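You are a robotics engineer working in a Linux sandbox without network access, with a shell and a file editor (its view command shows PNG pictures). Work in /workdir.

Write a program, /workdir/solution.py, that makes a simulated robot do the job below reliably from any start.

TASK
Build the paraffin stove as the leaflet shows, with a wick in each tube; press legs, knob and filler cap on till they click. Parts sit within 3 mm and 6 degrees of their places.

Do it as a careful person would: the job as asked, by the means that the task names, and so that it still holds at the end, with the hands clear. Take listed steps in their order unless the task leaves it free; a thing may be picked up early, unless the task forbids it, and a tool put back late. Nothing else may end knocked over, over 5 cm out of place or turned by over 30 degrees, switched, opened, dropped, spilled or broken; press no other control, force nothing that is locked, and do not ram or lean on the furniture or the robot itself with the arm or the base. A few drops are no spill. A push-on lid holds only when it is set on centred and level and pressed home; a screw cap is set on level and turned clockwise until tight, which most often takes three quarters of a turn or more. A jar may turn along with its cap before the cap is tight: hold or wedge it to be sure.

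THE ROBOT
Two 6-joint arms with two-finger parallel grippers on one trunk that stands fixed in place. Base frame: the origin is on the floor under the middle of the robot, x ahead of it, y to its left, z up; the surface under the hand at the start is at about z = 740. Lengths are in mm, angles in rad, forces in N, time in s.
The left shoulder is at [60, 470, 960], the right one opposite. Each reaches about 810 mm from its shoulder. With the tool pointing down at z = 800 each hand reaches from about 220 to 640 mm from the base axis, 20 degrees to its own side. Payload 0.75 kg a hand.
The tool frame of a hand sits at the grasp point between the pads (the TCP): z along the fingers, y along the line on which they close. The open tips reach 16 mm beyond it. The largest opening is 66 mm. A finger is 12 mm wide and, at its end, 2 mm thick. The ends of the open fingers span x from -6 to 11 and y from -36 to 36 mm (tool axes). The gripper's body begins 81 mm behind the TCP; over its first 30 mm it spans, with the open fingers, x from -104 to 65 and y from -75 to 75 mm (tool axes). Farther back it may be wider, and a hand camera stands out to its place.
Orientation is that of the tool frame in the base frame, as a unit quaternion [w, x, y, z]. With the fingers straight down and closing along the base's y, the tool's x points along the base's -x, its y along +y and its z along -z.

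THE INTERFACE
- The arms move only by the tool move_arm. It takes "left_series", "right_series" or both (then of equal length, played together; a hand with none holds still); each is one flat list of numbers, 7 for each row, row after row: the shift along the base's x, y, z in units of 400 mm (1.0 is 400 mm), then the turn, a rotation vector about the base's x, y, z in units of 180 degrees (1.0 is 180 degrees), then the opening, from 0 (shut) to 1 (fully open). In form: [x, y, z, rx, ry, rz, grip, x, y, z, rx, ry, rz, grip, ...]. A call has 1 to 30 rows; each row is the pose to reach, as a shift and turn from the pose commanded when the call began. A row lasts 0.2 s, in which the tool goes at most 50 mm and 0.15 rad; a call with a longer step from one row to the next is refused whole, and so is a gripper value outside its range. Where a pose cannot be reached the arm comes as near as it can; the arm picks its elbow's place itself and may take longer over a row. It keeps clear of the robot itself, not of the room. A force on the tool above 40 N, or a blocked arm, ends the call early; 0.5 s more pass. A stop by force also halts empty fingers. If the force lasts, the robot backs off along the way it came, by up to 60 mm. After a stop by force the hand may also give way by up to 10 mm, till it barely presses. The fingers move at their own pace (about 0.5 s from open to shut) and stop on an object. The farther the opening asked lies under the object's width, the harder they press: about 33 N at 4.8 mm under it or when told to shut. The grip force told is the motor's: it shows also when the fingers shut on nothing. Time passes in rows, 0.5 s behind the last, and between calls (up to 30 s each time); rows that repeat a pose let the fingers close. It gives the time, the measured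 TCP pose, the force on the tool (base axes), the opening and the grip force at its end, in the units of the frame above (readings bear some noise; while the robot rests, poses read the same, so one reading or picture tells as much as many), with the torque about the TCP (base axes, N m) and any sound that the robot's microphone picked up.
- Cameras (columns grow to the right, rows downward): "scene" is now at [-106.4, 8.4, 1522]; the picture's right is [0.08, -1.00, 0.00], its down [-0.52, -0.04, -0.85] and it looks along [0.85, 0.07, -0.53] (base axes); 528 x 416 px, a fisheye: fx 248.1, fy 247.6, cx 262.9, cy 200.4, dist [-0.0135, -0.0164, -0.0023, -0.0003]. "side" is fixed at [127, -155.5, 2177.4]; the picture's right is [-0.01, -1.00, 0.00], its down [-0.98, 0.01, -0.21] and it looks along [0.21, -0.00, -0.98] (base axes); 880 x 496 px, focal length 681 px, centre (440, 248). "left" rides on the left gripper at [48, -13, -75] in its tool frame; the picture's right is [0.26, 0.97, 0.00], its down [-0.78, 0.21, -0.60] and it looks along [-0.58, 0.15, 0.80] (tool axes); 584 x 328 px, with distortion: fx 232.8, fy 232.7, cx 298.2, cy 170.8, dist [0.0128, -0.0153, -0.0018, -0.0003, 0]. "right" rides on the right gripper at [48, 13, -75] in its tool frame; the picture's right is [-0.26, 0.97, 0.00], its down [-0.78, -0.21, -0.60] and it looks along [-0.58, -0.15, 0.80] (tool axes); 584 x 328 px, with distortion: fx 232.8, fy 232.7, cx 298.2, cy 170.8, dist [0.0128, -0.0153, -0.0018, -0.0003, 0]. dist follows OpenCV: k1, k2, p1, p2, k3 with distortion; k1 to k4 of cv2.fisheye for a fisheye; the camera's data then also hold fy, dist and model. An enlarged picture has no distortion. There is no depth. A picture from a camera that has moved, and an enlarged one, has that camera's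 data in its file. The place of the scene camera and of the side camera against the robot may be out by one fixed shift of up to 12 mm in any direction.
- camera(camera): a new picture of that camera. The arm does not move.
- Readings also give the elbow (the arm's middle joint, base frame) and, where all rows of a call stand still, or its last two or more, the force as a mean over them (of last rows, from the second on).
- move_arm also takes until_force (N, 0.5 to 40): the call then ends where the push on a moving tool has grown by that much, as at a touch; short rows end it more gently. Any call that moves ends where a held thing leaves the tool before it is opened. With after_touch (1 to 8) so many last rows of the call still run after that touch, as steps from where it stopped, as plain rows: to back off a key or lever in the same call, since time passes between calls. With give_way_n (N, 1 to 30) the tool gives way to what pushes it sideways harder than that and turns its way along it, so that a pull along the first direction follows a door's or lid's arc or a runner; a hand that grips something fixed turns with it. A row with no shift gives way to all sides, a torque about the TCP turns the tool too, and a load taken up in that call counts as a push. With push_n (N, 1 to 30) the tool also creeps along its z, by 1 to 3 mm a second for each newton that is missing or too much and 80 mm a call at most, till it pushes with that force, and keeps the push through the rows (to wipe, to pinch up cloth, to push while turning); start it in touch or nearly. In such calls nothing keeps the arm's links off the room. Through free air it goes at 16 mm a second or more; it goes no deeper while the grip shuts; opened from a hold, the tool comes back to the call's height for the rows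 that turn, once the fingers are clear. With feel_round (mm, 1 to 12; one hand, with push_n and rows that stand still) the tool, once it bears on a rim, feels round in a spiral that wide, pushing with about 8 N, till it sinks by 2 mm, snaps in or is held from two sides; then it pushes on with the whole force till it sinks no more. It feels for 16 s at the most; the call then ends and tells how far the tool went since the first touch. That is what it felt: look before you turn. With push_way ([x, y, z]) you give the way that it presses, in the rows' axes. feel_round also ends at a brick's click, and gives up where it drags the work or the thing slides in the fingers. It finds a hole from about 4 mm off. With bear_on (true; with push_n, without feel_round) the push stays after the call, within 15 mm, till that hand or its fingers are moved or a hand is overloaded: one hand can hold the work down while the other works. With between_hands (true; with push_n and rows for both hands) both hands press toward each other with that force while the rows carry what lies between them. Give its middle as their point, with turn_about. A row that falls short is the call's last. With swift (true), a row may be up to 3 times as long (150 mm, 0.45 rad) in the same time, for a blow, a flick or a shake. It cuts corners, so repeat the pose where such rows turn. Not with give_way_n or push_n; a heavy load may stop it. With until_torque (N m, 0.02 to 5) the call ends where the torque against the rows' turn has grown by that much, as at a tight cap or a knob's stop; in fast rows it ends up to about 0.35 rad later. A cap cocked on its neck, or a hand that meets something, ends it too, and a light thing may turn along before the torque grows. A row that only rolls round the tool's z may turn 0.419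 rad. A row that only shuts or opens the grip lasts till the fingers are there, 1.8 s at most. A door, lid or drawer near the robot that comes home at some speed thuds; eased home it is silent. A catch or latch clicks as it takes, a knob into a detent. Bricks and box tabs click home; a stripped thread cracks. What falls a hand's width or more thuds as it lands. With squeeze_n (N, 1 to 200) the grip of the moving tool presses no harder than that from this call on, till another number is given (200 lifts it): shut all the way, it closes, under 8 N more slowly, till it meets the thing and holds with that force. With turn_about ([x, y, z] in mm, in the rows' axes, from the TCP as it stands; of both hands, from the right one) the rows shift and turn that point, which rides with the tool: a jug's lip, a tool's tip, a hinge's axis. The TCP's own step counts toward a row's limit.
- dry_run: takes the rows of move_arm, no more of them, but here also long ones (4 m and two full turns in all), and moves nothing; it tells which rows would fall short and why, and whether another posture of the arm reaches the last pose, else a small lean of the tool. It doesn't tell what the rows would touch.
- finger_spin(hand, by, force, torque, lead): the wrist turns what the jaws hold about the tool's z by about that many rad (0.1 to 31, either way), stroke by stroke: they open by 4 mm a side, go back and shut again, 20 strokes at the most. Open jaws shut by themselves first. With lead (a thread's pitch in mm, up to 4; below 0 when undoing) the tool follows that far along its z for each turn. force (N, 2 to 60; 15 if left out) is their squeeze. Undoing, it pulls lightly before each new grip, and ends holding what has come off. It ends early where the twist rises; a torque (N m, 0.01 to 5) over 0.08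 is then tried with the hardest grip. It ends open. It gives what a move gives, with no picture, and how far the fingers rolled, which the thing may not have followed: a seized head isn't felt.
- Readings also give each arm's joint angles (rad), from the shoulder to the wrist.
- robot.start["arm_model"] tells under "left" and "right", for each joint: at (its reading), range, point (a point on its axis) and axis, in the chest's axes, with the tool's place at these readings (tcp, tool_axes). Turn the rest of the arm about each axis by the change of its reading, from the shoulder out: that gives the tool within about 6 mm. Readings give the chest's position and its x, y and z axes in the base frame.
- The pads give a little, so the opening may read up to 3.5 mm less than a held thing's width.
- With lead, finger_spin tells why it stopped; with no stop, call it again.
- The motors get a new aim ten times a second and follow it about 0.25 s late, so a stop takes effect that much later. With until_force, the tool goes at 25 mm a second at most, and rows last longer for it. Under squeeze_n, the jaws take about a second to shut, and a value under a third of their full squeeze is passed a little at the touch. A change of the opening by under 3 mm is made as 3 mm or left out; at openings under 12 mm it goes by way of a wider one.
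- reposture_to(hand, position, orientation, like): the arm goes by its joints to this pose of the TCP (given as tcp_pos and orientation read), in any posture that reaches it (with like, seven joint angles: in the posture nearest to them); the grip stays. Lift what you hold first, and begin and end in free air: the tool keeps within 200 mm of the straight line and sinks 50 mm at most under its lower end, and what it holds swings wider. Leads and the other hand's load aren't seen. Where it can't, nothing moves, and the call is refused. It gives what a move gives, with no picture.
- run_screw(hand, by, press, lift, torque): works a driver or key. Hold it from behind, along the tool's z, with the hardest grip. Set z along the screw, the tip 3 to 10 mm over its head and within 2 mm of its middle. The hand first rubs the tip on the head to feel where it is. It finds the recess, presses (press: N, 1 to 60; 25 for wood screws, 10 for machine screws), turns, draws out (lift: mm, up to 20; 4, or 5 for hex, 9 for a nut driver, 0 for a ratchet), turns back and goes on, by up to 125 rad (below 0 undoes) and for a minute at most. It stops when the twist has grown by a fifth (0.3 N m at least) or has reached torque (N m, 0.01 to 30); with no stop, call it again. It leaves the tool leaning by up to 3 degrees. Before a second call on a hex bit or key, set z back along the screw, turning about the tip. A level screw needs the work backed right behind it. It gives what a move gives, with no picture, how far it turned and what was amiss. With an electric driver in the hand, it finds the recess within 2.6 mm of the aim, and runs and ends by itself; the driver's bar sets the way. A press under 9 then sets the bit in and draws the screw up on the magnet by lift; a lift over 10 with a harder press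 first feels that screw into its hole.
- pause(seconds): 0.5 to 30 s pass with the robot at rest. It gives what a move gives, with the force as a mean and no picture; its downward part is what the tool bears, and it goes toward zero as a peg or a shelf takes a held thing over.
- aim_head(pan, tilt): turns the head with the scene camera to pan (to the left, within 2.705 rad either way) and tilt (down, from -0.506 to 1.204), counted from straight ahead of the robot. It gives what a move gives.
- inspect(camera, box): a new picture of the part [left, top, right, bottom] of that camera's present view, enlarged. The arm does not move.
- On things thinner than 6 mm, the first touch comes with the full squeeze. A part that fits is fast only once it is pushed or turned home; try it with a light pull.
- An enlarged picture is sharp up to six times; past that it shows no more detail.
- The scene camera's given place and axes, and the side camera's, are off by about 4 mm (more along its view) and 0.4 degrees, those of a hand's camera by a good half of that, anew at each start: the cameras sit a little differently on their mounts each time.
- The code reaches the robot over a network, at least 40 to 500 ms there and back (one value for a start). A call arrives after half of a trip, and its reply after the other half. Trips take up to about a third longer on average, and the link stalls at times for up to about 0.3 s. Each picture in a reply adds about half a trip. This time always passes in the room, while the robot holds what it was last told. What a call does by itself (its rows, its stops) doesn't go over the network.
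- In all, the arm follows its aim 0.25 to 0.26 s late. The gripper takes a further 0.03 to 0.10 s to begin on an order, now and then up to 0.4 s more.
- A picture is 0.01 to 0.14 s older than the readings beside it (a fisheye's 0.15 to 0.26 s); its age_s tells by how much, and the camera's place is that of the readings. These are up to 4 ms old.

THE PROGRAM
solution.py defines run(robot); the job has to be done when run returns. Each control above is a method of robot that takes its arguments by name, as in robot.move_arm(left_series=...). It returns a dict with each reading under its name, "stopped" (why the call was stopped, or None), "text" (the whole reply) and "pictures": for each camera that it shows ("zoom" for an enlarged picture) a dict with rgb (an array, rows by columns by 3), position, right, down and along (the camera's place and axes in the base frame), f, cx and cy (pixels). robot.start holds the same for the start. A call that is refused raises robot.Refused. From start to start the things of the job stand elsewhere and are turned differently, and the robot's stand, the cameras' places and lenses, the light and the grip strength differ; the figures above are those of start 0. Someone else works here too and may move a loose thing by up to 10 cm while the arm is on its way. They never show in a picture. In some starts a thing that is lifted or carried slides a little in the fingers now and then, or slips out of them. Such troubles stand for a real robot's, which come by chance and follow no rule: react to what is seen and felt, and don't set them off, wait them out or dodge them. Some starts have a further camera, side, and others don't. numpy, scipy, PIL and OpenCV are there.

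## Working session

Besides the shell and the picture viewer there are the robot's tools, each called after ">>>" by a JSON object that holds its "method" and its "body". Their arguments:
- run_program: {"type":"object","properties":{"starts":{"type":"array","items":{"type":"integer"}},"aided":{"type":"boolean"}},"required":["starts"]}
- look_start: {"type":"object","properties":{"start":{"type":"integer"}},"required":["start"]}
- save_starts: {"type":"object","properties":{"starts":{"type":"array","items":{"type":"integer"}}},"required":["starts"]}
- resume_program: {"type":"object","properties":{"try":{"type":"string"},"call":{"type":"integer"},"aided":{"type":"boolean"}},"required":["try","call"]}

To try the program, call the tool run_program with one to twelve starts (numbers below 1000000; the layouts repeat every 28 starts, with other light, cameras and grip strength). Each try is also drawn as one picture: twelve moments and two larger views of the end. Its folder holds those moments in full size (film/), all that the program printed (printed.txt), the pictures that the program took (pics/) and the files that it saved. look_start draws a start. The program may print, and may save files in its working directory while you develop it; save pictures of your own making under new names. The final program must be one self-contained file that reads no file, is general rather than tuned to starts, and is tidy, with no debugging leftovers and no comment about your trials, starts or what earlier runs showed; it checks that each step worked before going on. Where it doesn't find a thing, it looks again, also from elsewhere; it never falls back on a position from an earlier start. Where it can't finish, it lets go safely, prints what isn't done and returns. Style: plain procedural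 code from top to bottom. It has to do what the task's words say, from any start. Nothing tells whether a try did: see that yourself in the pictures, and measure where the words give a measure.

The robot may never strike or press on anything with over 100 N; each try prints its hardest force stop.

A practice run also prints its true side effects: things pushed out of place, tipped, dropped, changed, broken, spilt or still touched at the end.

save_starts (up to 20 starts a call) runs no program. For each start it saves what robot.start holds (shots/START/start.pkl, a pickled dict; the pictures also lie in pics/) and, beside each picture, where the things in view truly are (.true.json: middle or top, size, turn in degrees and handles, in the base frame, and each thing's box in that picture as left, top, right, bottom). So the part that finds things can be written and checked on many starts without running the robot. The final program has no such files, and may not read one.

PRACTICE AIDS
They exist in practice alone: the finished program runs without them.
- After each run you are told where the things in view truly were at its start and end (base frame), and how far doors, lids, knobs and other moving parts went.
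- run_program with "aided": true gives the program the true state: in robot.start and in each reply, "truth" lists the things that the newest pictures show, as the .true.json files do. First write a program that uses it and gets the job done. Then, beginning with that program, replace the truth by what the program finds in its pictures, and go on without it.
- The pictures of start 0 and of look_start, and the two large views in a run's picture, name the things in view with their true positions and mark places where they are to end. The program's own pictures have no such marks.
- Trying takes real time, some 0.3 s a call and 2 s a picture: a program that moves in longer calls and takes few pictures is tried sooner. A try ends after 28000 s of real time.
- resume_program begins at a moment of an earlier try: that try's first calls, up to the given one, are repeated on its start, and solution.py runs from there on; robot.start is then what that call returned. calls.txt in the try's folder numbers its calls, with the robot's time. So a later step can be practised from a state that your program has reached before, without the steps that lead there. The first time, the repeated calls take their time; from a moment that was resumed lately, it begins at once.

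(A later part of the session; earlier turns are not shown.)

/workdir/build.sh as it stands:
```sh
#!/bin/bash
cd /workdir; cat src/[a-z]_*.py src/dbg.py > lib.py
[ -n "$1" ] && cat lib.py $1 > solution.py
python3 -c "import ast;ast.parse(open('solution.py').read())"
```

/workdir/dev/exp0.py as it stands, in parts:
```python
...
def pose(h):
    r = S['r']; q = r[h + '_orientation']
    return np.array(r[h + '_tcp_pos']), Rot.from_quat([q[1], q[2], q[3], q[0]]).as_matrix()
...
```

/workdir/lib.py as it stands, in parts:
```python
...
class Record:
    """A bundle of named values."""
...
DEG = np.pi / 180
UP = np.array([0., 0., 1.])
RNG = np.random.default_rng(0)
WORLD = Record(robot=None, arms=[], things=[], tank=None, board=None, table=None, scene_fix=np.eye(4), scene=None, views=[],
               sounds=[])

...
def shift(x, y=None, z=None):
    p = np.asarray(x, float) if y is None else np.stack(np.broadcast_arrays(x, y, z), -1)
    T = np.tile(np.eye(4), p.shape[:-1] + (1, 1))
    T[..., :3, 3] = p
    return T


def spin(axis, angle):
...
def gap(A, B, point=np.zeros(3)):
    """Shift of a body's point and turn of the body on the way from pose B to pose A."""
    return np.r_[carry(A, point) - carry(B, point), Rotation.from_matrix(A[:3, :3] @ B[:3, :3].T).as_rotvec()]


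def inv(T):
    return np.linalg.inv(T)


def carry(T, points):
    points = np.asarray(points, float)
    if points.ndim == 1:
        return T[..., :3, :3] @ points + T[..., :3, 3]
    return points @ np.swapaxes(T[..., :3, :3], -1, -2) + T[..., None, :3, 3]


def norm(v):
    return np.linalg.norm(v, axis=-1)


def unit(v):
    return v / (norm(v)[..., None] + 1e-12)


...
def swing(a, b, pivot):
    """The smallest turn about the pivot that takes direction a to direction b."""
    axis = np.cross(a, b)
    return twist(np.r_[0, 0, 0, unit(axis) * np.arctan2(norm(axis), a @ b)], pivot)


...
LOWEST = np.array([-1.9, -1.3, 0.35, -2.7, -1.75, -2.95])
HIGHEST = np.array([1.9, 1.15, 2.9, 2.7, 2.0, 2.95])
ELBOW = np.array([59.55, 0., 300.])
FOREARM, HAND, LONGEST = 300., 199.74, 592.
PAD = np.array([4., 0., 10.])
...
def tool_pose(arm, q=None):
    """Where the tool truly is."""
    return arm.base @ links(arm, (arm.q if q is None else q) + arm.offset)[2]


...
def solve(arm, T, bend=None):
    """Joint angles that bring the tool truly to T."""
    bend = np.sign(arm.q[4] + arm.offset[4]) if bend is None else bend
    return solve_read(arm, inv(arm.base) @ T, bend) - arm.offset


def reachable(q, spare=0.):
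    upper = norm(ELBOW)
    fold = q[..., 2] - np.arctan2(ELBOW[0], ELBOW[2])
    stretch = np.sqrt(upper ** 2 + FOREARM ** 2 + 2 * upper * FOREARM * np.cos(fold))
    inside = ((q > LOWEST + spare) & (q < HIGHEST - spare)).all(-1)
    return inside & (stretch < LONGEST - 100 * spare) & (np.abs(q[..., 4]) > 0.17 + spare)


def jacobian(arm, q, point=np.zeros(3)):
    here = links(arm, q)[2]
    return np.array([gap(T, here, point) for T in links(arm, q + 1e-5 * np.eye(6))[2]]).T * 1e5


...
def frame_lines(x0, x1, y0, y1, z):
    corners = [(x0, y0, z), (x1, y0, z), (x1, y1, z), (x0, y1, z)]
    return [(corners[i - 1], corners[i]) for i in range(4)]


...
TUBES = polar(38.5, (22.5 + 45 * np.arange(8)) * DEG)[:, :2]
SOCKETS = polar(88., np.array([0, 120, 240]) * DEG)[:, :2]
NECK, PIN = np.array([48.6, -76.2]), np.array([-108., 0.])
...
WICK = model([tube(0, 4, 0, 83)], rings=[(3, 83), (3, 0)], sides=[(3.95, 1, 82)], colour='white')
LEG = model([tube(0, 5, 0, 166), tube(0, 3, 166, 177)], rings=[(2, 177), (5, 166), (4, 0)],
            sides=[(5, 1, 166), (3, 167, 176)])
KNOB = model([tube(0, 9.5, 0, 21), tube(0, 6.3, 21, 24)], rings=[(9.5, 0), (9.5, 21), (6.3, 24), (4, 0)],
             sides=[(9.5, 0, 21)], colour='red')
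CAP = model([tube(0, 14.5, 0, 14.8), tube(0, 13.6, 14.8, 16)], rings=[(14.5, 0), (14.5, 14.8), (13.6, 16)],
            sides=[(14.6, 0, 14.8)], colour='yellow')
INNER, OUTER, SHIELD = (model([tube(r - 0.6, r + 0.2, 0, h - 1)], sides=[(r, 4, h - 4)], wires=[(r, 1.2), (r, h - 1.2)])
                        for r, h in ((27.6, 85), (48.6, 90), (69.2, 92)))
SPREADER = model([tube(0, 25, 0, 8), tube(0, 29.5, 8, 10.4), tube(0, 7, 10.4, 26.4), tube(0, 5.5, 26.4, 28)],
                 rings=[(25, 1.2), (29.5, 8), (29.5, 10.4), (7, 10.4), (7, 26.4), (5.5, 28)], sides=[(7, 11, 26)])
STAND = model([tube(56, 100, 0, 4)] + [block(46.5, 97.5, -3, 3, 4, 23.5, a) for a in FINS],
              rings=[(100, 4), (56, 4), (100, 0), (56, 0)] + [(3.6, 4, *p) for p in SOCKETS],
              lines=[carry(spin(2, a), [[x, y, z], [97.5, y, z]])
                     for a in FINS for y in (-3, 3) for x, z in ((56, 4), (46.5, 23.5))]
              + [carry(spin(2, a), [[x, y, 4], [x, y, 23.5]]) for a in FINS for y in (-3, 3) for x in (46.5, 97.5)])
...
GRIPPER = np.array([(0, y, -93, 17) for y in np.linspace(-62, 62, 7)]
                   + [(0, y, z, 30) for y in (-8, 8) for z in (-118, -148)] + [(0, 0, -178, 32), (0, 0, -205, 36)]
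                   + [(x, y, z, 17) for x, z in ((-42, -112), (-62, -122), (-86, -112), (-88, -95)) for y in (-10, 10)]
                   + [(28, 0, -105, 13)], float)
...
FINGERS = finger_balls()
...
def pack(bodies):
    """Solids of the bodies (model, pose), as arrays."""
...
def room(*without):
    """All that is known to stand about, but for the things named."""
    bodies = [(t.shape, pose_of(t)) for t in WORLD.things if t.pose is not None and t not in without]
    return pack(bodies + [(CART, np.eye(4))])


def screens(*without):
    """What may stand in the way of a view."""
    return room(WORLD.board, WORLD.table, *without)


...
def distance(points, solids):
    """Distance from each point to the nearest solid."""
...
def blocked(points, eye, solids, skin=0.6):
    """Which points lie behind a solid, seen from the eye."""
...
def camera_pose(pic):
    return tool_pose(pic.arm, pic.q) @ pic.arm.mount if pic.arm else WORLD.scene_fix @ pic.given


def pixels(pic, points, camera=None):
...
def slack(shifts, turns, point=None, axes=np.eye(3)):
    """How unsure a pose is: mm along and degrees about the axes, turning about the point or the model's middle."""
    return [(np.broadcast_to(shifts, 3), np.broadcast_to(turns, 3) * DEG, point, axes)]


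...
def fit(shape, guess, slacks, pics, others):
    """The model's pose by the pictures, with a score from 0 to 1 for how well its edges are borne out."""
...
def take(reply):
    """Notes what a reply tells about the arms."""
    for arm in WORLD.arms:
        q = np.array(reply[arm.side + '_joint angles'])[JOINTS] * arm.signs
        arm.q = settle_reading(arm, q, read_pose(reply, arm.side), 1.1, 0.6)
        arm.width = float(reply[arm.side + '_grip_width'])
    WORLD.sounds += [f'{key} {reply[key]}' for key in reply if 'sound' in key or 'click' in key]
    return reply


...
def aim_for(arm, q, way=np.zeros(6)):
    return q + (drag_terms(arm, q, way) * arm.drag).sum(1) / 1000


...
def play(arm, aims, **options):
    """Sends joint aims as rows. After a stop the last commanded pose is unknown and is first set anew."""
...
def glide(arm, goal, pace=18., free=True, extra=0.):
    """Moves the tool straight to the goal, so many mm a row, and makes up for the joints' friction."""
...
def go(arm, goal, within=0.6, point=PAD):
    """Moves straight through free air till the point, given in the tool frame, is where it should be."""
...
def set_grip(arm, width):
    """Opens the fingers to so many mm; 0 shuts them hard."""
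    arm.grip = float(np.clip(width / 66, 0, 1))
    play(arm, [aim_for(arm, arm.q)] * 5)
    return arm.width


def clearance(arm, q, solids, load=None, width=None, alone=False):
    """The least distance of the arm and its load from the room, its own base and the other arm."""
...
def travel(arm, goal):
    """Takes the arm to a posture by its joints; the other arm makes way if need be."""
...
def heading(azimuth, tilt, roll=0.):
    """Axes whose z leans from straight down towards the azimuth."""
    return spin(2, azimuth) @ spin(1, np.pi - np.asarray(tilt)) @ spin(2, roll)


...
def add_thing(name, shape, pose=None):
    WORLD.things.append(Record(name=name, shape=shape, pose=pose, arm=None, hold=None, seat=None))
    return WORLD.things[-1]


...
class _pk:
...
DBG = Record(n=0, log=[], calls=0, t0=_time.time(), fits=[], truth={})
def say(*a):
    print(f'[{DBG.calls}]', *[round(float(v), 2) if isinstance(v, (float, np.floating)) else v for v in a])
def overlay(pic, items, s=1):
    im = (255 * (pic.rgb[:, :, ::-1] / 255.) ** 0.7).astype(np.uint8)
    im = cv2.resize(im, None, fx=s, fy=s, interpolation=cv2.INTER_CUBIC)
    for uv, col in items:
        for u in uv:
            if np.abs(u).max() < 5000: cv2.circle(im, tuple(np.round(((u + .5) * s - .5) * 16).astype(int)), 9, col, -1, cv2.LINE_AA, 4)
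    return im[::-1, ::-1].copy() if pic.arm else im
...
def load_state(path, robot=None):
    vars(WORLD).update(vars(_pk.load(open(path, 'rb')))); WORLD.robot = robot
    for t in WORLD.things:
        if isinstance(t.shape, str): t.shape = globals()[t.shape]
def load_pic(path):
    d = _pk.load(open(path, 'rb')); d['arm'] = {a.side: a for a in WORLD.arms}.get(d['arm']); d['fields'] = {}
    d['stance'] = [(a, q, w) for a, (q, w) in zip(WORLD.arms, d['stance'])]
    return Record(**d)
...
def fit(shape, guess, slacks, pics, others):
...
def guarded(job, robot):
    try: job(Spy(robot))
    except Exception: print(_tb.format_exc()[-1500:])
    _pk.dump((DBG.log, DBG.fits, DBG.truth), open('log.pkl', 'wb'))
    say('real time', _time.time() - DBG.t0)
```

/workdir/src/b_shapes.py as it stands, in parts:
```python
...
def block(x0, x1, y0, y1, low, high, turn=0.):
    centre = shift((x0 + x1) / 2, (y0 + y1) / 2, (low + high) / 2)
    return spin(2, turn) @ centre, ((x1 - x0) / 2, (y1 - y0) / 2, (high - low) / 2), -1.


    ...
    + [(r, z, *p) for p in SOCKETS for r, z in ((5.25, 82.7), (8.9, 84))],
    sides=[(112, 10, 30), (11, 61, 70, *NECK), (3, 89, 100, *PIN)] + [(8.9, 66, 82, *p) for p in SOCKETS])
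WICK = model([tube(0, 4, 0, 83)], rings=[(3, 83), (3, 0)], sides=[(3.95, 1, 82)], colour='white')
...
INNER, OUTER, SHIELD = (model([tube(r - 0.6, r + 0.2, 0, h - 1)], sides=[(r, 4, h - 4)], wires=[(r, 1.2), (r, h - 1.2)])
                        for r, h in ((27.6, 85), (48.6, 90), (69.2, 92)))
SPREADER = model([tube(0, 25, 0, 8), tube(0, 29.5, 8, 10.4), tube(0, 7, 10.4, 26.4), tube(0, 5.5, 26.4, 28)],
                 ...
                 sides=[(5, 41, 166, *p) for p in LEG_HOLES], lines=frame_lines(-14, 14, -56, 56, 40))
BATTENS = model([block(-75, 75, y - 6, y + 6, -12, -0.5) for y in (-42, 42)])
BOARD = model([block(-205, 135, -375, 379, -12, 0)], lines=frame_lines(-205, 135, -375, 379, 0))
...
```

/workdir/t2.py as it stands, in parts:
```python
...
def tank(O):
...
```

View /workdir/pics/b.png

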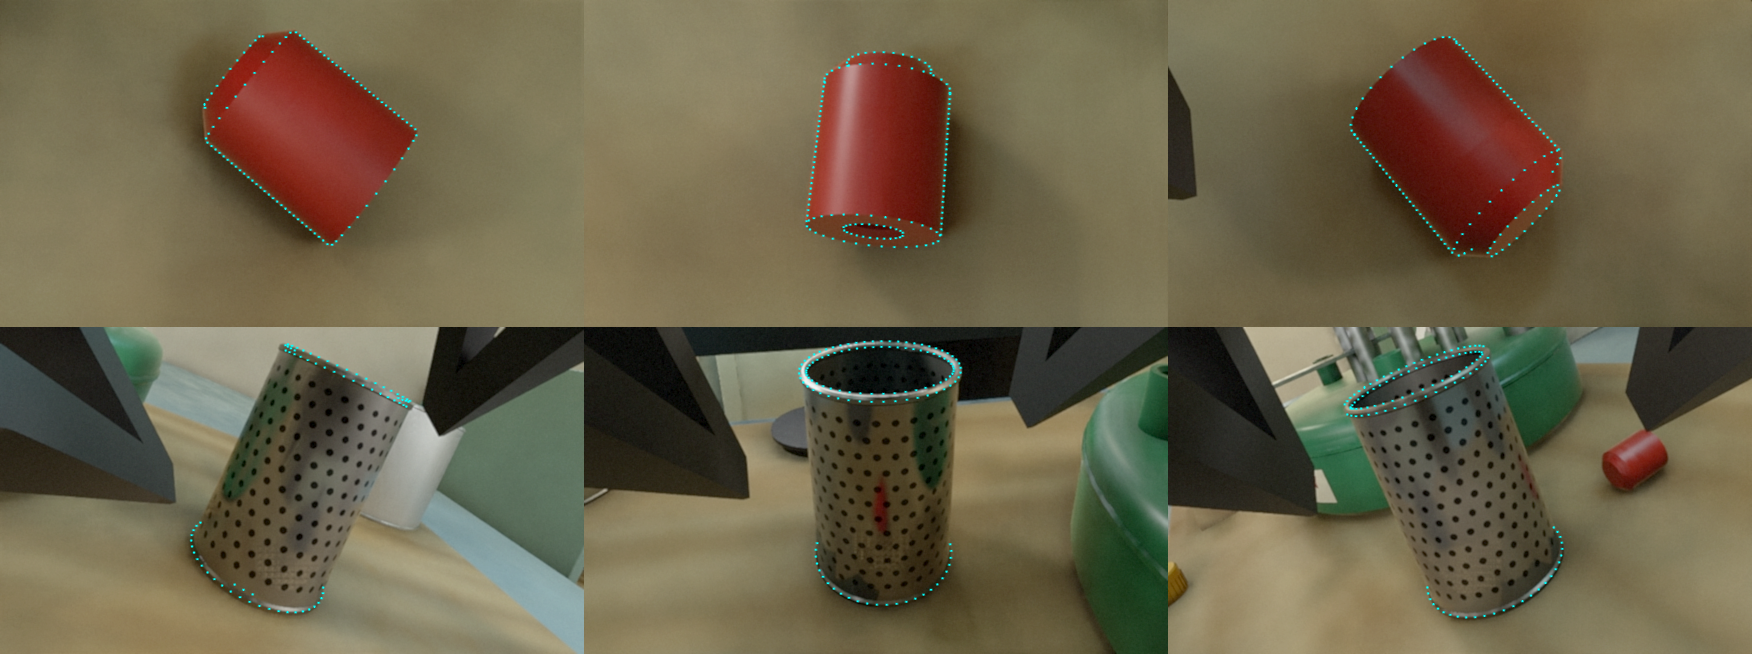

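```bash
cd /workdir; cat > src/g_plan.py <<'E'
# ---------------------------------------------------------------- planning grips

def craft(shape, width, opening, spots, tilts, lift, entry, hovers, weight, short=0., press=False, symmetry=24):
    """How a part is handled. Spots (azimuth, radius, height) are where the pads may hold it and tilts how far the
    tool may lean there, the best first. It is lifted by lift, engages entry mm over its seat, is watched at the
    hovers, and may be let go when it is still short of the seat."""
    poses = np.array([spin(2, a * DEG) @ shift(0, r, h) @ heading(0, t * DEG, roll) @ shift(-PAD)
                      for a, r, h in spots for t in tilts for roll in (0, np.pi)])
    merit = np.array([-abs(abs(t) - abs(tilts[0])) / 20 for _ in spots for t in tilts for _ in range(2)])
    balls = np.vstack([FINGERS + np.outer(np.sign(FINGERS[:, 1]), [0, opening / 2, 0, 0]), GRIPPER])
    free = (distance(carry(poses, balls[:, :3]), pack([(shape, np.eye(4))])) - balls[:, 3]).min(-1) > 2
    shape.craft = Record(grips=poses[free], merit=merit[free], width=width, opening=opening, lift=lift, entry=entry,
                         hovers=hovers, weight=weight, short=short, press=press,
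                         turns=spin(2, np.arange(symmetry) * 2 * np.pi / symmetry))


LEANS = (0, 15, -15, 28, -28, 40, -40, 50, -50, 60, -60)
craft(KNOB, 19, 34, [(0, 0, 14)], (45, 0, 15, 30, 55, 65, 75, 85, 95), 50, 14, [24], 0.1, press=True)
craft(CAP, 29, 44, [(0, 0, 11)], (20, 0, 10, 30, 40, 50, 60, 70), 50, 13, [23], 0.3, press=True)
craft(WICK, 8, 22, [(0, 0, 73)], (60, 20, 30, 40, 50, 70, 80), 60, 68, [78], 0.05, short=12)
craft(INNER, 56, 66, [(0, 0, 66)], (50, 20, 30, 40, 60, 70, 80), 50, 9, [28], 0.6)
craft(OUTER, 2, 16, [(0, 48.6, 79)], LEANS, 50, 6, [100, 20], 1.1)
craft(SHIELD, 2, 16, [(0, 69.2, 81)], LEANS, 50, 6, [105, 20], 1.6)
craft(SPREADER, 14, 30, [(0, 0, 21)], (30, 0, 15, 40, 50, 60, 70), 50, 8, [18], 0.8)
craft(LEG, 10, 24, [(0, 0, 157), (0, 0, 140)], (60, 30, 40, 50, 70, 80, 90), 70, 28, [38], 1., press=True)
craft(STAND, 44, 62, [(a, 78, 3) for a in range(0, 120, 15)], LEANS, 50, 11, [20], 4., symmetry=3)


def pick_stroke(grasp, craft):
    """Tool poses from the last look to the lifted part."""
    return np.stack([grasp @ shift(0, 0, -70), grasp @ shift(0, 0, -25), grasp, shift(craft.lift / 2 * UP) @ grasp,
                     shift(craft.lift * UP) @ grasp], -3)


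def place_stroke(seated, craft):
    """Tool poses from above the seat to where the empty hand is clear again."""
    seated = shift(craft.short * UP) @ seated
    top = craft.hovers[0] - craft.short + 25
    return np.stack([shift(top * UP) @ seated, shift(top / 2 * UP) @ seated, seated, seated @ shift(0, 0, -20),
                     seated @ shift(0, 0, -55)], -3)


def rate(arm, strokes, solids, opening, needs):
    """Joint angles for the strokes, with either bend of the wrist, and how roomy and easy each is."""
    q = np.stack([solve(arm, strokes, bend) for bend in (1, -1)], -3)
    merit = np.full(q.shape[:-2], -np.inf)
    able = reachable(q, 0.04).all(-1) & (np.abs(np.diff(q, axis=-2)).max((-1, -2)) < 0.9)
    good = q[able]
    if len(good):
        spare = clearance(arm, good[:, 2], solids, width=opening, alone=True) - needs[2]
        for i in 0, 4, 1, 3:
            if (spare > 0).any():
                spare[spare > 0] = np.minimum(spare[spare > 0], clearance(
                    arm, good[spare > 0, i], solids, width=opening, alone=True) - needs[i])
        strain = (np.maximum(stretch(good) - 560, 0) / 8 + 10 * np.maximum(0.55 - np.abs(good[..., 4]), 0)
                  + 2 * np.maximum(np.abs(good[..., 3]) - 1.3, 0)).max(-1)
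        merit[able] = np.where(spare > 0, 3 * np.log(0.1 + np.clip(spare, 0, 8) / 8) - strain, -np.inf)
    return q.reshape(len(strokes), -1, 5, 6), merit.reshape(len(strokes), -1)


def rate_picks(arm, thing, grips):
    craft = thing.shape.craft
    strokes = pick_stroke(thing.pose @ craft.turns @ grips[:, None], craft)
    return rate(arm, strokes, room(thing), craft.opening, (14, 4, 0.5, 3, 12))


def rate_places(arm, thing, seat, grips):
    craft = thing.shape.craft
    strokes = place_stroke(seat @ craft.turns @ grips[:, None], craft)
    return rate(arm, strokes, room(thing), min(craft.opening, craft.width + 10), (12, 3, 1, 3, 12))


def plan_transfer(thing, seat):
    """The best hand, grip and postures for taking the thing to the seat, or None."""
    craft, best = thing.shape.craft, None
    for arm in WORLD.arms:
        picks, pick_merit = rate_picks(arm, thing, craft.grips)
        usable = np.nonzero(pick_merit.max(1) > -np.inf)[0]
        if not len(usable):
            continue
        places, place_merit = rate_places(arm, thing, seat, craft.grips[usable])
        swirl = norm(picks[usable, :, None, 4, 3:] - places[:, None, :, 0, 3:])
        merit = pick_merit[usable, :, None] + place_merit[:, None] + craft.merit[usable, None, None] - 0.8 * swirl
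        merit += (arm is WORLD.worker) - 4 * thing.failures.count(arm) + RNG.normal(0, 0.7 * len(thing.failures), merit.shape)
        g, i, j = np.unravel_index(merit.argmax(), merit.shape)
        if merit[g, i, j] > (best.merit if best else -np.inf):
            best = Record(merit=merit[g, i, j], arm=arm, grip=craft.grips[usable[g]], pick=picks[usable[g], i],
                          place=places[g, j])
    return best


E
python3 - <<'E'
s=open('/workdir/src/a_core.py').read()
s=s.replace('''def reachable(q, spare=0.):
    upper = norm(ELBOW)
    fold = q[..., 2] - np.arctan2(ELBOW[0], ELBOW[2])
    stretch = np.sqrt(upper ** 2 + FOREARM ** 2 + 2 * upper * FOREARM * np.cos(fold))
    inside = ((q > LOWEST + spare) & (q < HIGHEST - spare)).all(-1)
    return inside & (stretch < LONGEST - 100 * spare)''','''def stretch(q):
    """Distance from shoulder to wrist."""
    fold = q[..., 2] - np.arctan2(ELBOW[0], ELBOW[2])
    return np.sqrt(ELBOW @ ELBOW + FOREARM ** 2 + 2 * norm(ELBOW) * FOREARM * np.cos(fold))


def reachable(q, spare=0.):
    inside = ((q > LOWEST + spare) & (q < HIGHEST - spare)).all(-1)
    return inside & (stretch(q) < LONGEST - 100 * spare)''')
s=s.replace("sounds=[])","worker=None, clicks=0)")
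open('/workdir/src/a_core.py','w').write(s)
s=open('/workdir/src/f_find.py').read()
s=s.replace("hold=None, seat=None))","hold=None, seat=None, failures=[]))")
open('/workdir/src/f_find.py','w').write(s)
s=open('/workdir/src/d_motion.py').read()
s=s.replace('''    WORLD.sounds += [f'{key} {reply[key]}' for key in reply if 'sound' in key or 'click' in key]
''','''    WORLD.clicks += 'click' in reply.get('text', '')
''')
open('/workdir/src/d_motion.py','w').write(s)
E
./build.sh; cat > t9.py <<'E'
from lib import *
import sys,time,json,pickle
DBG.quiet=True
load_state('runs/013_start11/found.state')
for a in WORLD.arms: a.q=a.rest
SEATS={'knob':[shift(*PIN,88)],'filler cap':[shift(*NECK,59)],'wick':[shift(*p,60) for p in TUBES],'inner sleeve':[shift(0,0,126)],'outer sleeve':[shift(0,0,126)],'wind shield':[shift(0,0,126)],'flame spreader':[shift(0,0,203)],'leg':[shift(*p,56) for p in SOCKETS],'pot stand':[shift(0,0,222)]}
for t in WORLD.things: t.failures=[]
k=[t for t in WORLD.things if t.name=='knob'][0]; k.pose=WORLD.tank.pose@shift(16.4,-189.6,9.5)@swing(UP,np.array([-1,.09,0]),np.zeros(3))
P0=[t.pose for t in WORLD.things]
for xy in ((476,-17),(545,55),(483,-171),(545,-100)):
    print('tank',xy)
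    for t,p in zip(WORLD.things,P0): t.pose=shift(xy[0]-476,xy[1]+17,0)@p
    for name,seats in SEATS.items():
        ts=sorted([t for t in WORLD.things if t.name==name],key=lambda t:norm(t.pose[:3,3]-WORLD.arms[0].shoulder))
        out=[];t0=time.time()
        for t,s in zip(ts,sorted([WORLD.tank.pose@s for s in seats],key=lambda s:-norm(s[:3,3]-WORLD.arms[0].shoulder))):
            p=plan_transfer(t,s)
            out.append('--' if p is None else f'{p.arm.side[0]} {p.merit:.1f} t{np.arccos(-p.grip[2,2])/DEG:.0f}{"u" if p.grip[2,0]>0 else "d"}')
            t.pose=s
        print('  ',name,len(t.shape.craft.grips),out,round(time.time()-t0,1))
E
python3 t9.py
```

```text
tank (476, -17)
   knob 18 ['r -9.8 t75d'] 0.1
   filler cap 16 ['--'] 0.1
   wick 14 ['l -1.6 t50d', 'l -2.7 t50d', 'l -1.7 t60d', 'l -2.0 t50d', 'l -1.4 t60d', 'l -1.7 t50d', 'l -1.2 t60u', 'l -0.7 t60d'] 1.2
   inner sleeve 14 ['r -0.1 t50u'] 0.2
   outer sleeve 12 ['r -3.1 t40d'] 0.2
   wind shield 16 ['r -3.4 t40d'] 0.2
   flame spreader 14 ['r -1.2 t40d'] 0.2
   leg 28 ['--', 'r -0.8 t40d', 'l -0.5 t70d'] 1.3
   pot stand 54 ['l -10.4 t28d'] 0.0
tank (545, 55)
   knob 18 ['r -10.3 t75d'] 0.0
   filler cap 16 ['--'] 0.1
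   wick 14 ['l -1.9 t50d', 'l -2.7 t50d', 'l -2.0 t50u', 'l -2.0 t50d', 'l -0.8 t60d', 'l -1.7 t60d', 'l -0.7 t60d', 'l -1.6 t60d'] 1.2
   inner sleeve 14 ['l -1.7 t70d'] 0.1
   outer sleeve 12 ['--'] 0.1
   wind shield 16 ['--'] 0.1
   flame spreader 14 ['l -1.2 t50u'] 0.2
   leg 28 ['--', 'r -2.1 t80u', 'l -0.1 t60d'] 1.2
   pot stand 54 ['l -11.0 t28d'] 0.0
tank (483, -171)
   knob 18 ['r -9.9 t85d'] 0.1
   filler cap 16 ['--'] 0.1
   wick 14 ['r -3.8 t60d', 'r -1.6 t50d', 'r -5.9 t50u', 'r -4.3 t40d', 'r -0.4 t50d', 'l -5.3 t70d', 'r -0.2 t50d', 'l -3.2 t60u'] 1.6
   inner sleeve 14 ['r 0.1 t50u'] 0.2
   outer sleeve 12 ['r -1.1 t15d'] 0.2
   wind shield 16 ['r -1.1 t0u'] 0.2
   flame spreader 14 ['r -0.3 t30u'] 0.2
   leg 28 ['r -4.3 t30d', 'r -0.2 t50d', 'r -0.7 t60d'] 1.4
   pot stand 54 ['--'] 0.0
tank (545, -100)
   knob 18 ['r -9.3 t85d'] 0.1
   filler cap 16 ['--'] 0.1
   wick 14 ['--', '--', 'l -12.0 t70d', 'r -4.7 t60d', 'l -5.1 t70d', 'r -3.8 t60d', 'l -2.2 t60u', 'l -2.1 t60u'] 1.2
   inner sleeve 14 ['r -0.0 t50u'] 0.2
   outer sleeve 12 ['r -3.0 t40d'] 0.2
   wind shield 16 ['r -3.3 t40d'] 0.2
   flame spreader 14 ['r -1.1 t40u'] 0.2
   leg 28 ['--', 'r -0.2 t50d', 'l -0.2 t60d'] 1.6
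   pot stand 54 ['--'] 0.0
```

```bash
cd /workdir; cat > t10.py <<'E'
from lib import *
import sys,time,json,pickle,glob
DBG.quiet=True
load_state('runs/013_start11/found.state')
for a in WORLD.arms: a.q=a.rest
for t in WORLD.things: t.failures=[]
def named(n): return [t for t in WORLD.things if t.name == n]
def why(t,seat,opening):
    c=t.shape.craft
    for arm in WORLD.arms:
        S=place_stroke(seat@c.turns@c.grips[:,None],c); q=np.stack([solve(arm,S,b) for b in (1,-1)],-3)
        ok=reachable(q,.04).all(-1); out=[]
        for g in range(len(c.grips)):
            if ok[g].any():
                cl=clearance(arm,q[g][ok[g]],room(t),width=opening,alone=True); i=(cl-[12,3,1,3,12]).min(1).argmax()
                out.append(f'{np.arccos(-c.grips[g][2,2])/DEG:.0f}{"u" if c.grips[g][2,0]>0 else "d"}:'+','.join(f'{v:.0f}' for v in cl[i]))
        print(t.name,arm.side,out[:16])
T=WORLD.tank.pose
why(named('filler cap')[0],T@shift(*NECK,59),39)
why(named('knob')[0],T@shift(*PIN,88),29)
for n in ('inner sleeve','outer sleeve','wind shield'): named(n)[0].pose=T@shift(0,0,126)
why(named('leg')[0],T@shift(*SOCKETS[0],56),20)
for t,p in zip(named('leg'),SOCKETS): t.pose=T@shift(*p,56)
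why(named('pot stand')[0],T@shift(0,0,222),54)
R=[]
for s in range(28):
    d={}
    for f in glob.glob(f'shots/{s}/pics/*.true.json'):
        for t in json.load(open(f))['things']: d[t['name']]=t['centre'][:2]
    print(s,*[d.get(n) for n in ('stove tank','outer sleeve','wind shield')],end=' | ' if s%2==0 else '\n')
E
python3 t10.py | sed 's/\.0//g'
```

```text
filler cap left ['50d:-6,-11,-13,-11,-10', '50u:-14,-15,-19,-17,-12', '60d:-14,-11,-21,-17,-12', '60u:-16,-11,-28,-21,-12', '70d:-11,-19,-30,-31,-17', '70u:-11,-27,-36,-35,-23']
filler cap right ['20d:4,3,2,9,23', '20u:5,7,3,14,23', '10d:-3,-7,-9,-7,-3', '10u:-3,-7,-7,-4,7', '30d:5,8,3,14,20', '30u:5,11,3,14,20', '40d:6,13,2,14,23', '40u:5,16,2,6,26', '50d:6,16,1,14,33', '50u:-2,6,1,14,20', '60d:5,17,1,13,9', '60u:-1,10,1,12,14', '70d:1,17,1,13,7', '70u:-2,13,-9,9,13']
knob left ['45d:32,20,10,18,49', '45u:32,21,11,18,49', '15d:32,21,11,18,46', '15u:31,21,11,18,45', '30d:32,21,10,18,50', '30u:31,21,11,18,50', '55d:33,20,10,18,49', '55u:33,21,11,18,28', '65d:33,21,10,18,48', '65u:30,21,10,18,8', '75d:33,21,11,16,41', '75u:29,22,10,16,8', '85d:32,21,0,1,5', '85u:-3,-5,-5,-7,-0', '95d:-5,-5,-3,-6,1', '95u:-9,-12,-16,-18,-21']
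knob right ['45d:32,20,10,18,49', '45u:32,21,11,18,49', '0d:32,22,12,19,35', '0u:32,22,12,19,35', '15d:32,21,11,18,46', '15u:31,21,11,18,45', '30d:32,21,10,18,50', '30u:31,21,11,18,50', '55d:33,20,10,18,49', '55u:33,21,11,18,28', '65d:33,21,10,18,48', '65u:26,19,9,18,25', '75d:33,21,11,16,43', '75u:26,20,9,17,25', '85d:21,16,6,14,39', '85u:19,15,2,4,2']
leg left ['60d:50,21,-2,-1,16', '60u:38,21,-2,-1,16', '50d:52,22,-2,0,24', '50u:48,22,-2,2,24', '70d:37,11,-4,-3,8', '70u:23,20,-5,-6,6', '80d:26,9,-7,-4,8', '80u:27,6,-8,-4,8', '90d:22,-3,-8,-4,8', '90u:25,-6,-8,-4,8', '60d:23,6,-7,-5,7', '60u:24,5,-8,-5,7', '50d:35,7,-4,-2,7', '50u:35,6,-5,-2,7', '70d:25,4,-8,-6,7', '70u:26,1,-10,-5,7']
leg right ['60d:54,23,-3,-0,16', '60u:38,21,-2,-1,16', '50d:52,22,-2,0,24', '50u:48,22,-2,2,24', '70d:36,8,-4,-3,8', '70u:23,20,-5,-6,6', '80d:26,9,-7,-4,8', '80u:27,6,-8,-4,8', '90d:18,-3,-8,-4,8', '90u:25,-6,-8,-4,8', '60d:23,6,-7,-5,7', '60u:24,5,-8,-5,7', '40d:35,8,-3,-1,15', '40u:35,7,-3,-2,14', '50d:35,7,-4,-2,7', '50u:35,6,-5,-2,7']
pot stand left ['28d:47,24,2,20,42', '28u:47,25,2,20,43', '40d:47,24,2,17,35', '40u:47,25,2,18,36', '50d:47,24,2,15,30', '50u:47,25,2,15,30', '60d:47,24,2,12,25', '28d:39,24,2,20,37', '28u:40,25,2,20,38', '40d:39,24,2,17,34', '40u:40,25,2,18,34', '40u:47,25,2,18,36', '40d:47,24,2,17,35', '50u:47,25,2,15,30', '50d:47,24,2,15,30', '60d:47,24,2,12,25']
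pot stand right ['15u:48,25,3,22,51', '28d:47,24,2,20,42', '28u:47,25,2,20,43', '40d:47,24,2,17,35', '40u:47,25,2,18,36', '50d:47,24,2,15,30', '50u:47,25,2,15,30', '60d:47,24,2,12,25', '28u:33,16,2,16,44', '28d:33,16,2,16,44', '15u:39,25,3,22,42', '15d:39,25,3,22,42', '28u:40,25,2,20,38', '28d:39,24,2,20,37', '40u:40,25,2,18,34', '40d:39,24,2,17,34']
0 [482, -171] [398, -492] [579, -466] | 1 [532, 6] [449, -334] [662, -252]
2 [482, -109] [408, -506] [534, -340] | 3 [483, -113] [356, -509] [590, -406]
4 [486, -56] [353, -445] [572, -293] | 5 [484, 55] [424, -220] [577, -214]
6 [490, -55] [342, -421] [577, -355] | 7 [480, -70] [386, -477] [568, -338]
8 [490, 28] [368, -330] [594, -206] | 9 [488, -34] [366, -356] [573, -358]
10 [492, -64] [319, -385] [572, -360] | 11 [480, -20] [323, -374] [582, -323]
12 [485, -63] [440, -398] [637, -292] | 13 [534, -22] [457, -339] [685, -283]
14 [529, 42] [509, -337] [686, -237] | 15 [530, -20] [490, -378] [665, -265]
16 [522, -55] [381, -397] [600, -339] | 17 [485, -71] [334, -381] [610, -325]
18 [542, 42] [385, -287] [645, -199] | 19 [480, 45] [410, -232] [609, -245]
20 [530, -20] [476, -427] [657, -268] | 21 [489, 35] [381, -314] [605, -206]
22 [490, -99] [399, -507] [560, -364] | 23 [480, 28] [395, -337] [606, -213]
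24 [528, -2] [432, -304] [619, -260] | 25 [494, -71] [374, -424] [619, -358]
26 [530, -20] [361, -398] [653, -285] | 27 [486, 44] [383, -317] [600, -212]
```

```bash
cd /workdir; cat > t6.py <<'E'
from lib import *
DBG.quiet=True
D='runs/013_start11/'; load_state(D+'found.state')
t=[t for t in WORLD.things if t.name=='pot stand'][0]
P=[load_pic(D+f'pot_stand{k}.pic') for k in range(4)]
r=fit(STAND,t.pose,slack(3,1),P,screens(t)); print(r.score)
ims=[]
L=np.array([l for y in (-40,40) for z in (-12,0) for l in frame_lines(-85,85,y-5,y+5,z)])
pts=carry(r.pose,np.vstack([np.linspace(a,b,int(norm(a-b)/4)+2) for a,b in L]))
for p in P:
    keep=~blocked(pts,camera_pose(p)[:3,3],pack([(STAND,r.pose)]))
    ims.append(overlay(p,[(pixels(p,pts[keep]),(255,255,0))],1.3)[:424])
cv2.imwrite('pics/a.png',np.vstack([np.hstack(ims[:2]),np.hstack(ims[2:])]))
E
python3 t6.py
```

```text
0.7482078874870457
```

View /workdir/pics/a.png

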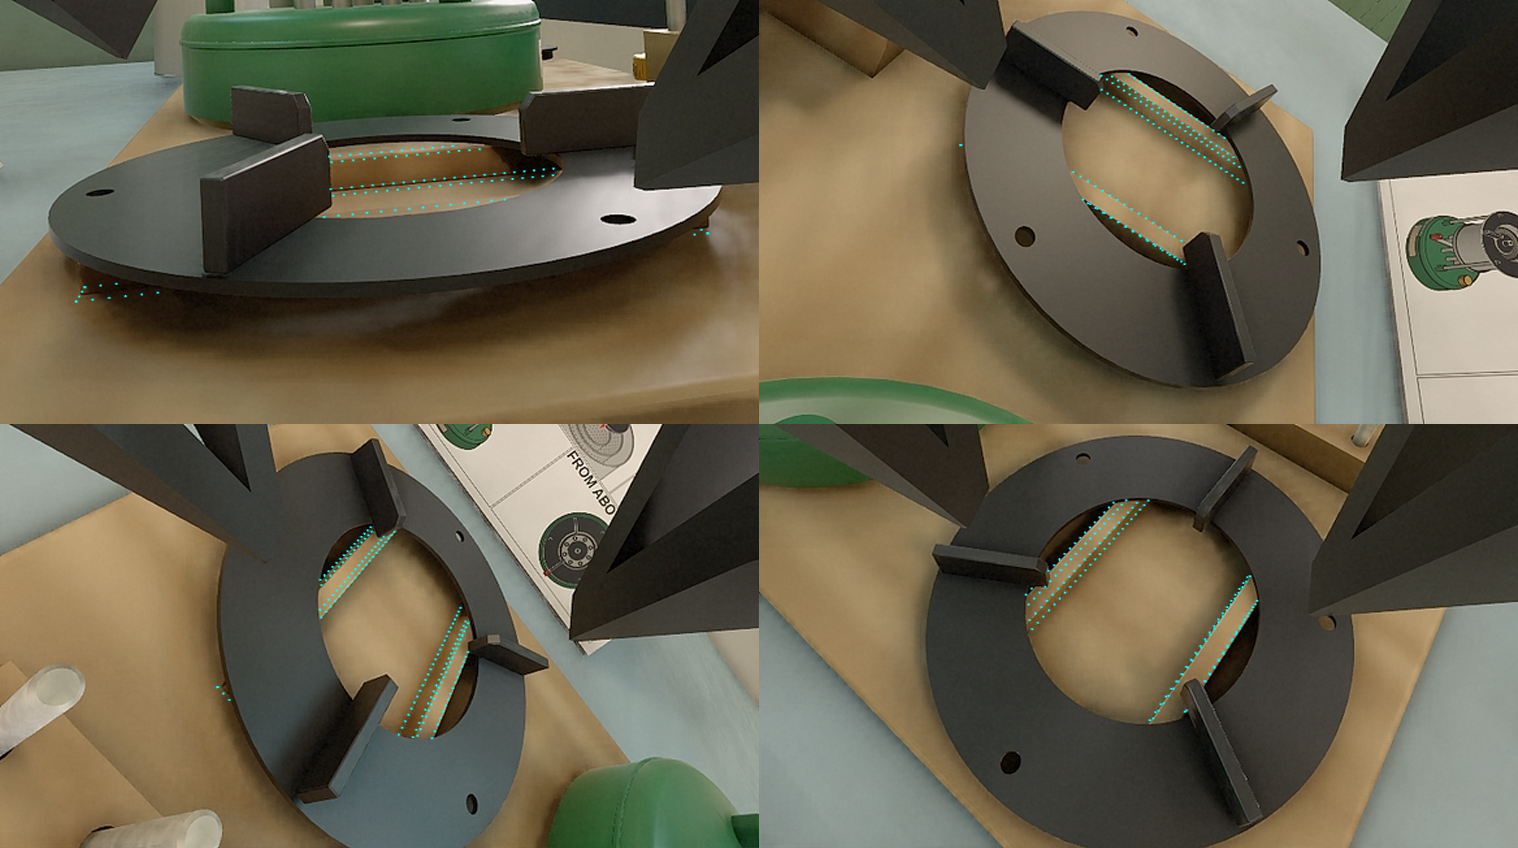

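```bash
cd /workdir; python3 - <<'E'
s=open('src/b_shapes.py').read()
s=s.replace("block(-75, 75, y - 6, y + 6, -12, -0.5) for y in (-42, 42)","block(-85, 85, y - 5, y + 5, -12, 0) for y in (-40, 40)")
s=s.replace('''+ [(8.9, 66, 82, *p) for p in SOCKETS])''','''+ [(8.9, 66, 82, *p) for p in SOCKETS],
    lines=frame_lines(-118, -20, -6.5, 6.5, 88))''')
s=s.replace("for r, h in ((27.6, 85), (48.6, 90), (69.2, 92))","for r, h in ((27.6, 85), (48.5, 90), (69.1, 92))")
open('src/b_shapes.py','w').write(s)
s=open('src/g_plan.py').read()
s=s.replace("short=0., press=False, symmetry=24):","short=0., aside=0., press=False, symmetry=24):")
s=s.replace("hovers, and may be let go when it is still short of the seat.","hovers, may be let go when it is still short of the seat, and comes in from aside where the burner is in the way.")
s=s.replace("short=short, press=press,","short=short, aside=aside, press=press,")
s=s.replace("13, [23], 0.3, press=True)","13, [22], 0.3, aside=35, press=True)")
s=s.replace("[(0, 0, 157), (0, 0, 140)]","[(0, 0, 164), (0, 0, 157), (0, 0, 140)]")
s=s.replace("for a in range(0, 120, 15)]","for a in range(0, 120, 8)]")
s=s.replace('''def place_stroke(seated, craft):
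    """Tool poses from above the seat to where the empty hand is clear again."""
    seated = shift(craft.short * UP) @ seated
    top = craft.hovers[0] - craft.short + 25
    return np.stack([shift(top * UP) @ seated, shift(top / 2 * UP) @ seated, seated, seated @ shift(0, 0, -20),
                     seated @ shift(0, 0, -55)], -3)''','''def place_stroke(seat, grips, craft):
    """Tool poses from above the seat to where the empty hand is clear again."""
    seated = seat @ craft.turns @ grips[:, None]
    start = craft.hovers[0] * UP + (craft.aside * unit(seat - WORLD.tank.pose)[3] if craft.aside else 25 * UP)
    low = shift(craft.short * UP) @ seated
    return np.stack([shift(start) @ seated, shift((craft.short + min(craft.hovers[0] - craft.short, 50)) * UP) @ seated,
                     low, low @ shift(0, 0, -20), low @ shift(0, 0, -55)], -3)''').replace("unit(seat - WORLD.tank.pose)[3]","unit((seat - WORLD.tank.pose)[:3, 3])")
s=s.replace("place_stroke(seat @ craft.turns @ grips[:, None], craft)","place_stroke(seat, grips, craft)")
s=s.replace("    craft = thing.shape.craft\n    strokes = place_stroke(seat, grips, craft)\n    return rate(arm, strokes,","    craft = thing.shape.craft\n    strokes = place_stroke(seat, grips, craft)\n    return rate(arm, strokes,")
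open('src/g_plan.py','w').write(s)
E
grep -n "lines=frame_lines(-118" src/b_shapes.py
cat > dev/common.py <<'E'
def named(n): return [t for t in WORLD.things if t.name == n]
def resume(path, robot):
    load_state(path, robot); take(robot.start)
    vars(WORLD).setdefault('clicks', 0); vars(WORLD).setdefault('worker', None)
    for t in WORLD.things: vars(t).setdefault('failures', [])
E
cat > dev/e5.py <<'E'
def job(robot):
    resume('/workdir/runs/013_start11/found.state', robot)
    arm = WORLD.arms[1]; rec = []
    set_grip(arm, 0); say('shut width', arm.width)
    T = shift(carry(WORLD.tank.pose, [-165, -90, 60])) @ heading(0.3, 30 * DEG)
    travel(arm, solve(arm, T, 1)); say(arm.q)
    low = shift(0, 0, -44) @ T
    go(arm, shift(0, 0, 6) @ low); glide(arm, shift(0, 0, -4) @ low, free=False)
    q0 = arm.q; say('tip z', carry(inv(WORLD.tank.pose) @ tool_pose(arm), [[-0.9, 0, 16], [9.8, 0, 16]])[:, 2])
    K = np.array([60, 130, 200, 10, 37, 10.])
    for F in ([0, 0, -5], [0, 0, -12], [0, 0, -20], [0, 6, -20], [0, -6, -20], [0, 7, -22], [6, 0, -20], [-6, 0, -20], [0, -7, -24], [0, 0, -27], [0, 0, -12], [0, 3, -10], [0, 0, -3]):
        J = jacobian(arm, q0, np.array([4., 0, 16]))[:3] / 1000
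        aim = aim_for(arm, q0) + J.T @ F / K
        r = play(arm, [(arm.aim + aim) / 2 if arm.aim is not None else aim, aim, aim, aim, aim])
        say(F, r['right_wrist_force'], r['right_ft_torque'], (aim - aim_for(arm, arm.q)) * 1e3, gap(tool_pose(arm), tool_pose(arm, q0), PAD) * [1, 1, 1, 57, 57, 57])
        if not r['stopped']: rec.append((aim - aim_for(arm, arm.q), jacobian(arm, arm.q), np.r_[r['right_wrist_force'], r['right_ft_torque']]))
    glide(arm, T, free=False)
    D = np.array([r[0] for r in rec]); Q = np.array([(r[1] / np.array([1000] * 3 + [1] * 3)[:, None]).T @ r[2] for r in rec])
    for j in range(6):
        A = np.c_[D[:, j], np.ones(len(D))]; x = np.linalg.lstsq(A, -Q[:, j], rcond=None)[0]; say(j, x, np.std(A @ x + Q[:, j]), np.std(Q[:, j]))
    _pk.dump(rec, open('rec.pkl', 'wb'))
def run(robot): guarded(job, robot)
E
sed -i 's#cat lib.py $1 > solution.py#cat lib.py dev/common.py $1 > solution.py#' build.sh; ./build.sh dev/e5.py; sed -n 120,128p runs/013_start11/calls.txt | cut -c1-150
```

```text
50:    lines=frame_lines(-118, -20, -6.5, 6.5, 88))
120 188.2 s reposture_to
121 188.4 s inspect
122 193.2 s reposture_to
123 193.5 s inspect
124 197.7 s reposture_to
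125 199.2 s reposture_to
126 200.5 s reposture_to
127 202.8 s reposture_to
128 205.2 s reposture_to
```

>>> {"method": "resume_program", "body": {"try": "runs/013_start11", "call": 123}}

```text
start 11: the program ran to its end; ended at 222 s after 19 calls; force stops 2, the hardest at 51 N; side effects: none; picture: runs/014_start11/film.png
truly, at the start (base frame, mm): stove tank middle [480.0, -20.0, 819.0], turned -90.0 degrees; glass fibre wick middle [318.0, 315.0, 793.0], turned -90.0 degrees; glass fibre wick middle [318.0, 279.0, 793.0], turned -90.0 degrees; glass fibre wick middle [318.0, 243.0, 793.0], turned -90.0 degrees; glass fibre wick middle [318.0, 207.0, 793.0], turned -90.0 degrees; glass fibre wick middle [363.0, 315.0, 793.0], turned -90.0 degrees; glass fibre wick middle [363.0, 279.0, 793.0], turned -90.0 degrees; glass fibre wick middle [363.0, 243.0, 793.0], turned -90.0 degrees; glass fibre wick middle [363.0, 207.0, 793.0], turned -90.0 degrees; inner sleeve middle [413.0, -195.0, 794.0], turned -90.0 degrees; outer sleeve middle [323.0, -374.0, 797.0], turned -140.0 degrees; wind shield middle [582.0, -323.0, 798.0], turned -105.0 degrees; flame spreader middle [310.0, -219.0, 766.0], turned -168.0 degrees; pot stand middle [508.0, 235.0, 775.0], turned -90.0 degrees; stove leg middle [318.0, 155.0, 840.0], turned -90.0 degrees; stove leg middle [318.0, 115.0, 840.0], turned -90.0 degrees
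truly, at the end (base frame, mm): stove tank middle [480.0, -20.0, 819.0], turned -90.0 degrees; glass fibre wick middle [318.0, 315.0, 793.0], turned -90.0 degrees; glass fibre wick middle [318.0, 279.0, 793.0], turned -90.0 degrees; glass fibre wick middle [318.0, 243.0, 793.0], turned -90.0 degrees; glass fibre wick middle [318.0, 207.0, 793.0], turned -90.0 degrees; glass fibre wick middle [363.0, 315.0, 793.0], turned -90.0 degrees; glass fibre wick middle [363.0, 279.0, 793.0], turned -90.0 degrees; glass fibre wick middle [363.0, 243.0, 793.0], turned -90.0 degrees; glass fibre wick middle [363.0, 207.0, 793.0], turned -90.0 degrees; inner sleeve middle [413.0, -195.0, 794.0], turned -90.0 degrees; outer sleeve middle [323.0, -374.0, 797.0], turned -140.0 degrees; wind shield middle [582.0, -323.0, 798.0], turned -105.0 degrees; flame spreader middle [310.0, -219.0, 766.0], turned -168.0 degrees; pot stand middle [508.0, 235.0, 775.0], turned -90.0 degrees; stove leg middle [318.0, 155.0, 840.0], turned -90.0 degrees; stove leg middle [318.0, 115.0, 840.0], turned -90.0 degrees
.03 -0.9   0.47  1.59]
[7] tip z [5.97 0.5 ]
[8] [0, 0, -5] [2.2, 5.2, 3.9] [-0.22, -0.23, -0.08] [ 1.42 17.77  6.49 13.6  -0.96  1.82] [-0.03 -0.01  0.03  0.18  0.22 -0.27]
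[9] [0, 0, -12] [3.0, -1.2, 15.6] [0.02, -0.25, 0.1] [ 4.54 44.4  16.67  5.83 -3.08  9.01] [-1.02 -0.71 -0.01  0.78  1.17 -1.76]
[10] [0, 0, -20] [8.7, 7.7, 25.9] [-0.06, -0.23, -0.08] [ 7.6  72.13 28.63 19.39 -5.45  8.42] [-1.04 -0.8  -0.19  1.29  1.75 -2.81]
[11] [0, 6, -20] [7.1, -11.2, 33.6] [-0.63, -0.24, -0.24] [ 33.54  63.2   16.99  -0.93 -32.61  26.77] [-0.83 -0.37 -0.17  0.91  1.57 -1.83]
[12] [0, -6, -20] [4.8, 14.9, 26.9] [0.58, -0.06, 0.37] [-17.76  81.33  39.82  32.25  19.94 -11.47] [-1.45 -2.09 -0.48  1.72  2.1  -4.31]
[13] STOPPED move_arm stopped in row 4 (right hand): the force on the tool passed its limit at 48 N (the readings are from after the stop); the commanded pose is now the measured one
[13] [0, 7, -22] [-2.0, 0.2, 3.1] [0.02, 0.09, -0.03] [ 37.11  70.26  15.02   3.63 -41.62  14.59] [-1.11 -1.32  0.05  1.09  1.62 -2.48]
[15] [6, 0, -20] [-10.2, 5.0, 29.2] [-0.09, 0.16, -0.19] [-27.25  68.2   19.13   4.53  12.23  -0.7 ] [ 0.7  -2.22 -0.15  0.99  1.24 -2.31]
[16] [-6, 0, -20] [20.8, 2.5, 30.1] [-0.34, -0.66, 0.17] [ 47.15  77.14  31.53  60.01 -19.26  -1.64] [-0.8  -1.24 -0.31  1.65  1.9  -3.21]
[17] STOPPED move_arm stopped in row 5 (right hand): the force on the tool passed its limit at 51 N (the readings are from after the stop); the commanded pose is now the measured one
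[17] [0, -7, -24] [-0.2, 2.3, 2.2] [-0.19, -0.08, -0.17] [-19.24  99.76  44.48  42.69  23.67 -11.89] [-1.37 -3.16  0.02  1.97  2.4  -4.9 ]
Traceback (most recent call last):
  File "solution.py", line 1243, in guarded
    try: job(Spy(robot))
         ~~~^^^^^^^^^^^^
  File "solution.py", line 1265, in job
    r = play(arm, [(arm.aim + aim) / 2 if arm.aim is not None else aim, aim, aim, aim, aim])
  File "solution.py", line 677, in play
    reply = take(WORLD.robot.move_arm(**{arm.side + '_series': np.ravel(rows).tolist()}, **options))
                 ~~~~~~~~~~~~~~~~~~~~^^^^^^^^^^^^^^^^^^^^^^^^^^^^^^^^^^^^^^^^^^^^^^^^^^^^^^^^^^^^^^
  File "solution.py", line 1197, in f
    r = getattr(self.r, name)(**kw); DBG.calls += 1
Refused: row 1 steps farther than a row can; nothing moved

[18] real time 236.07
```

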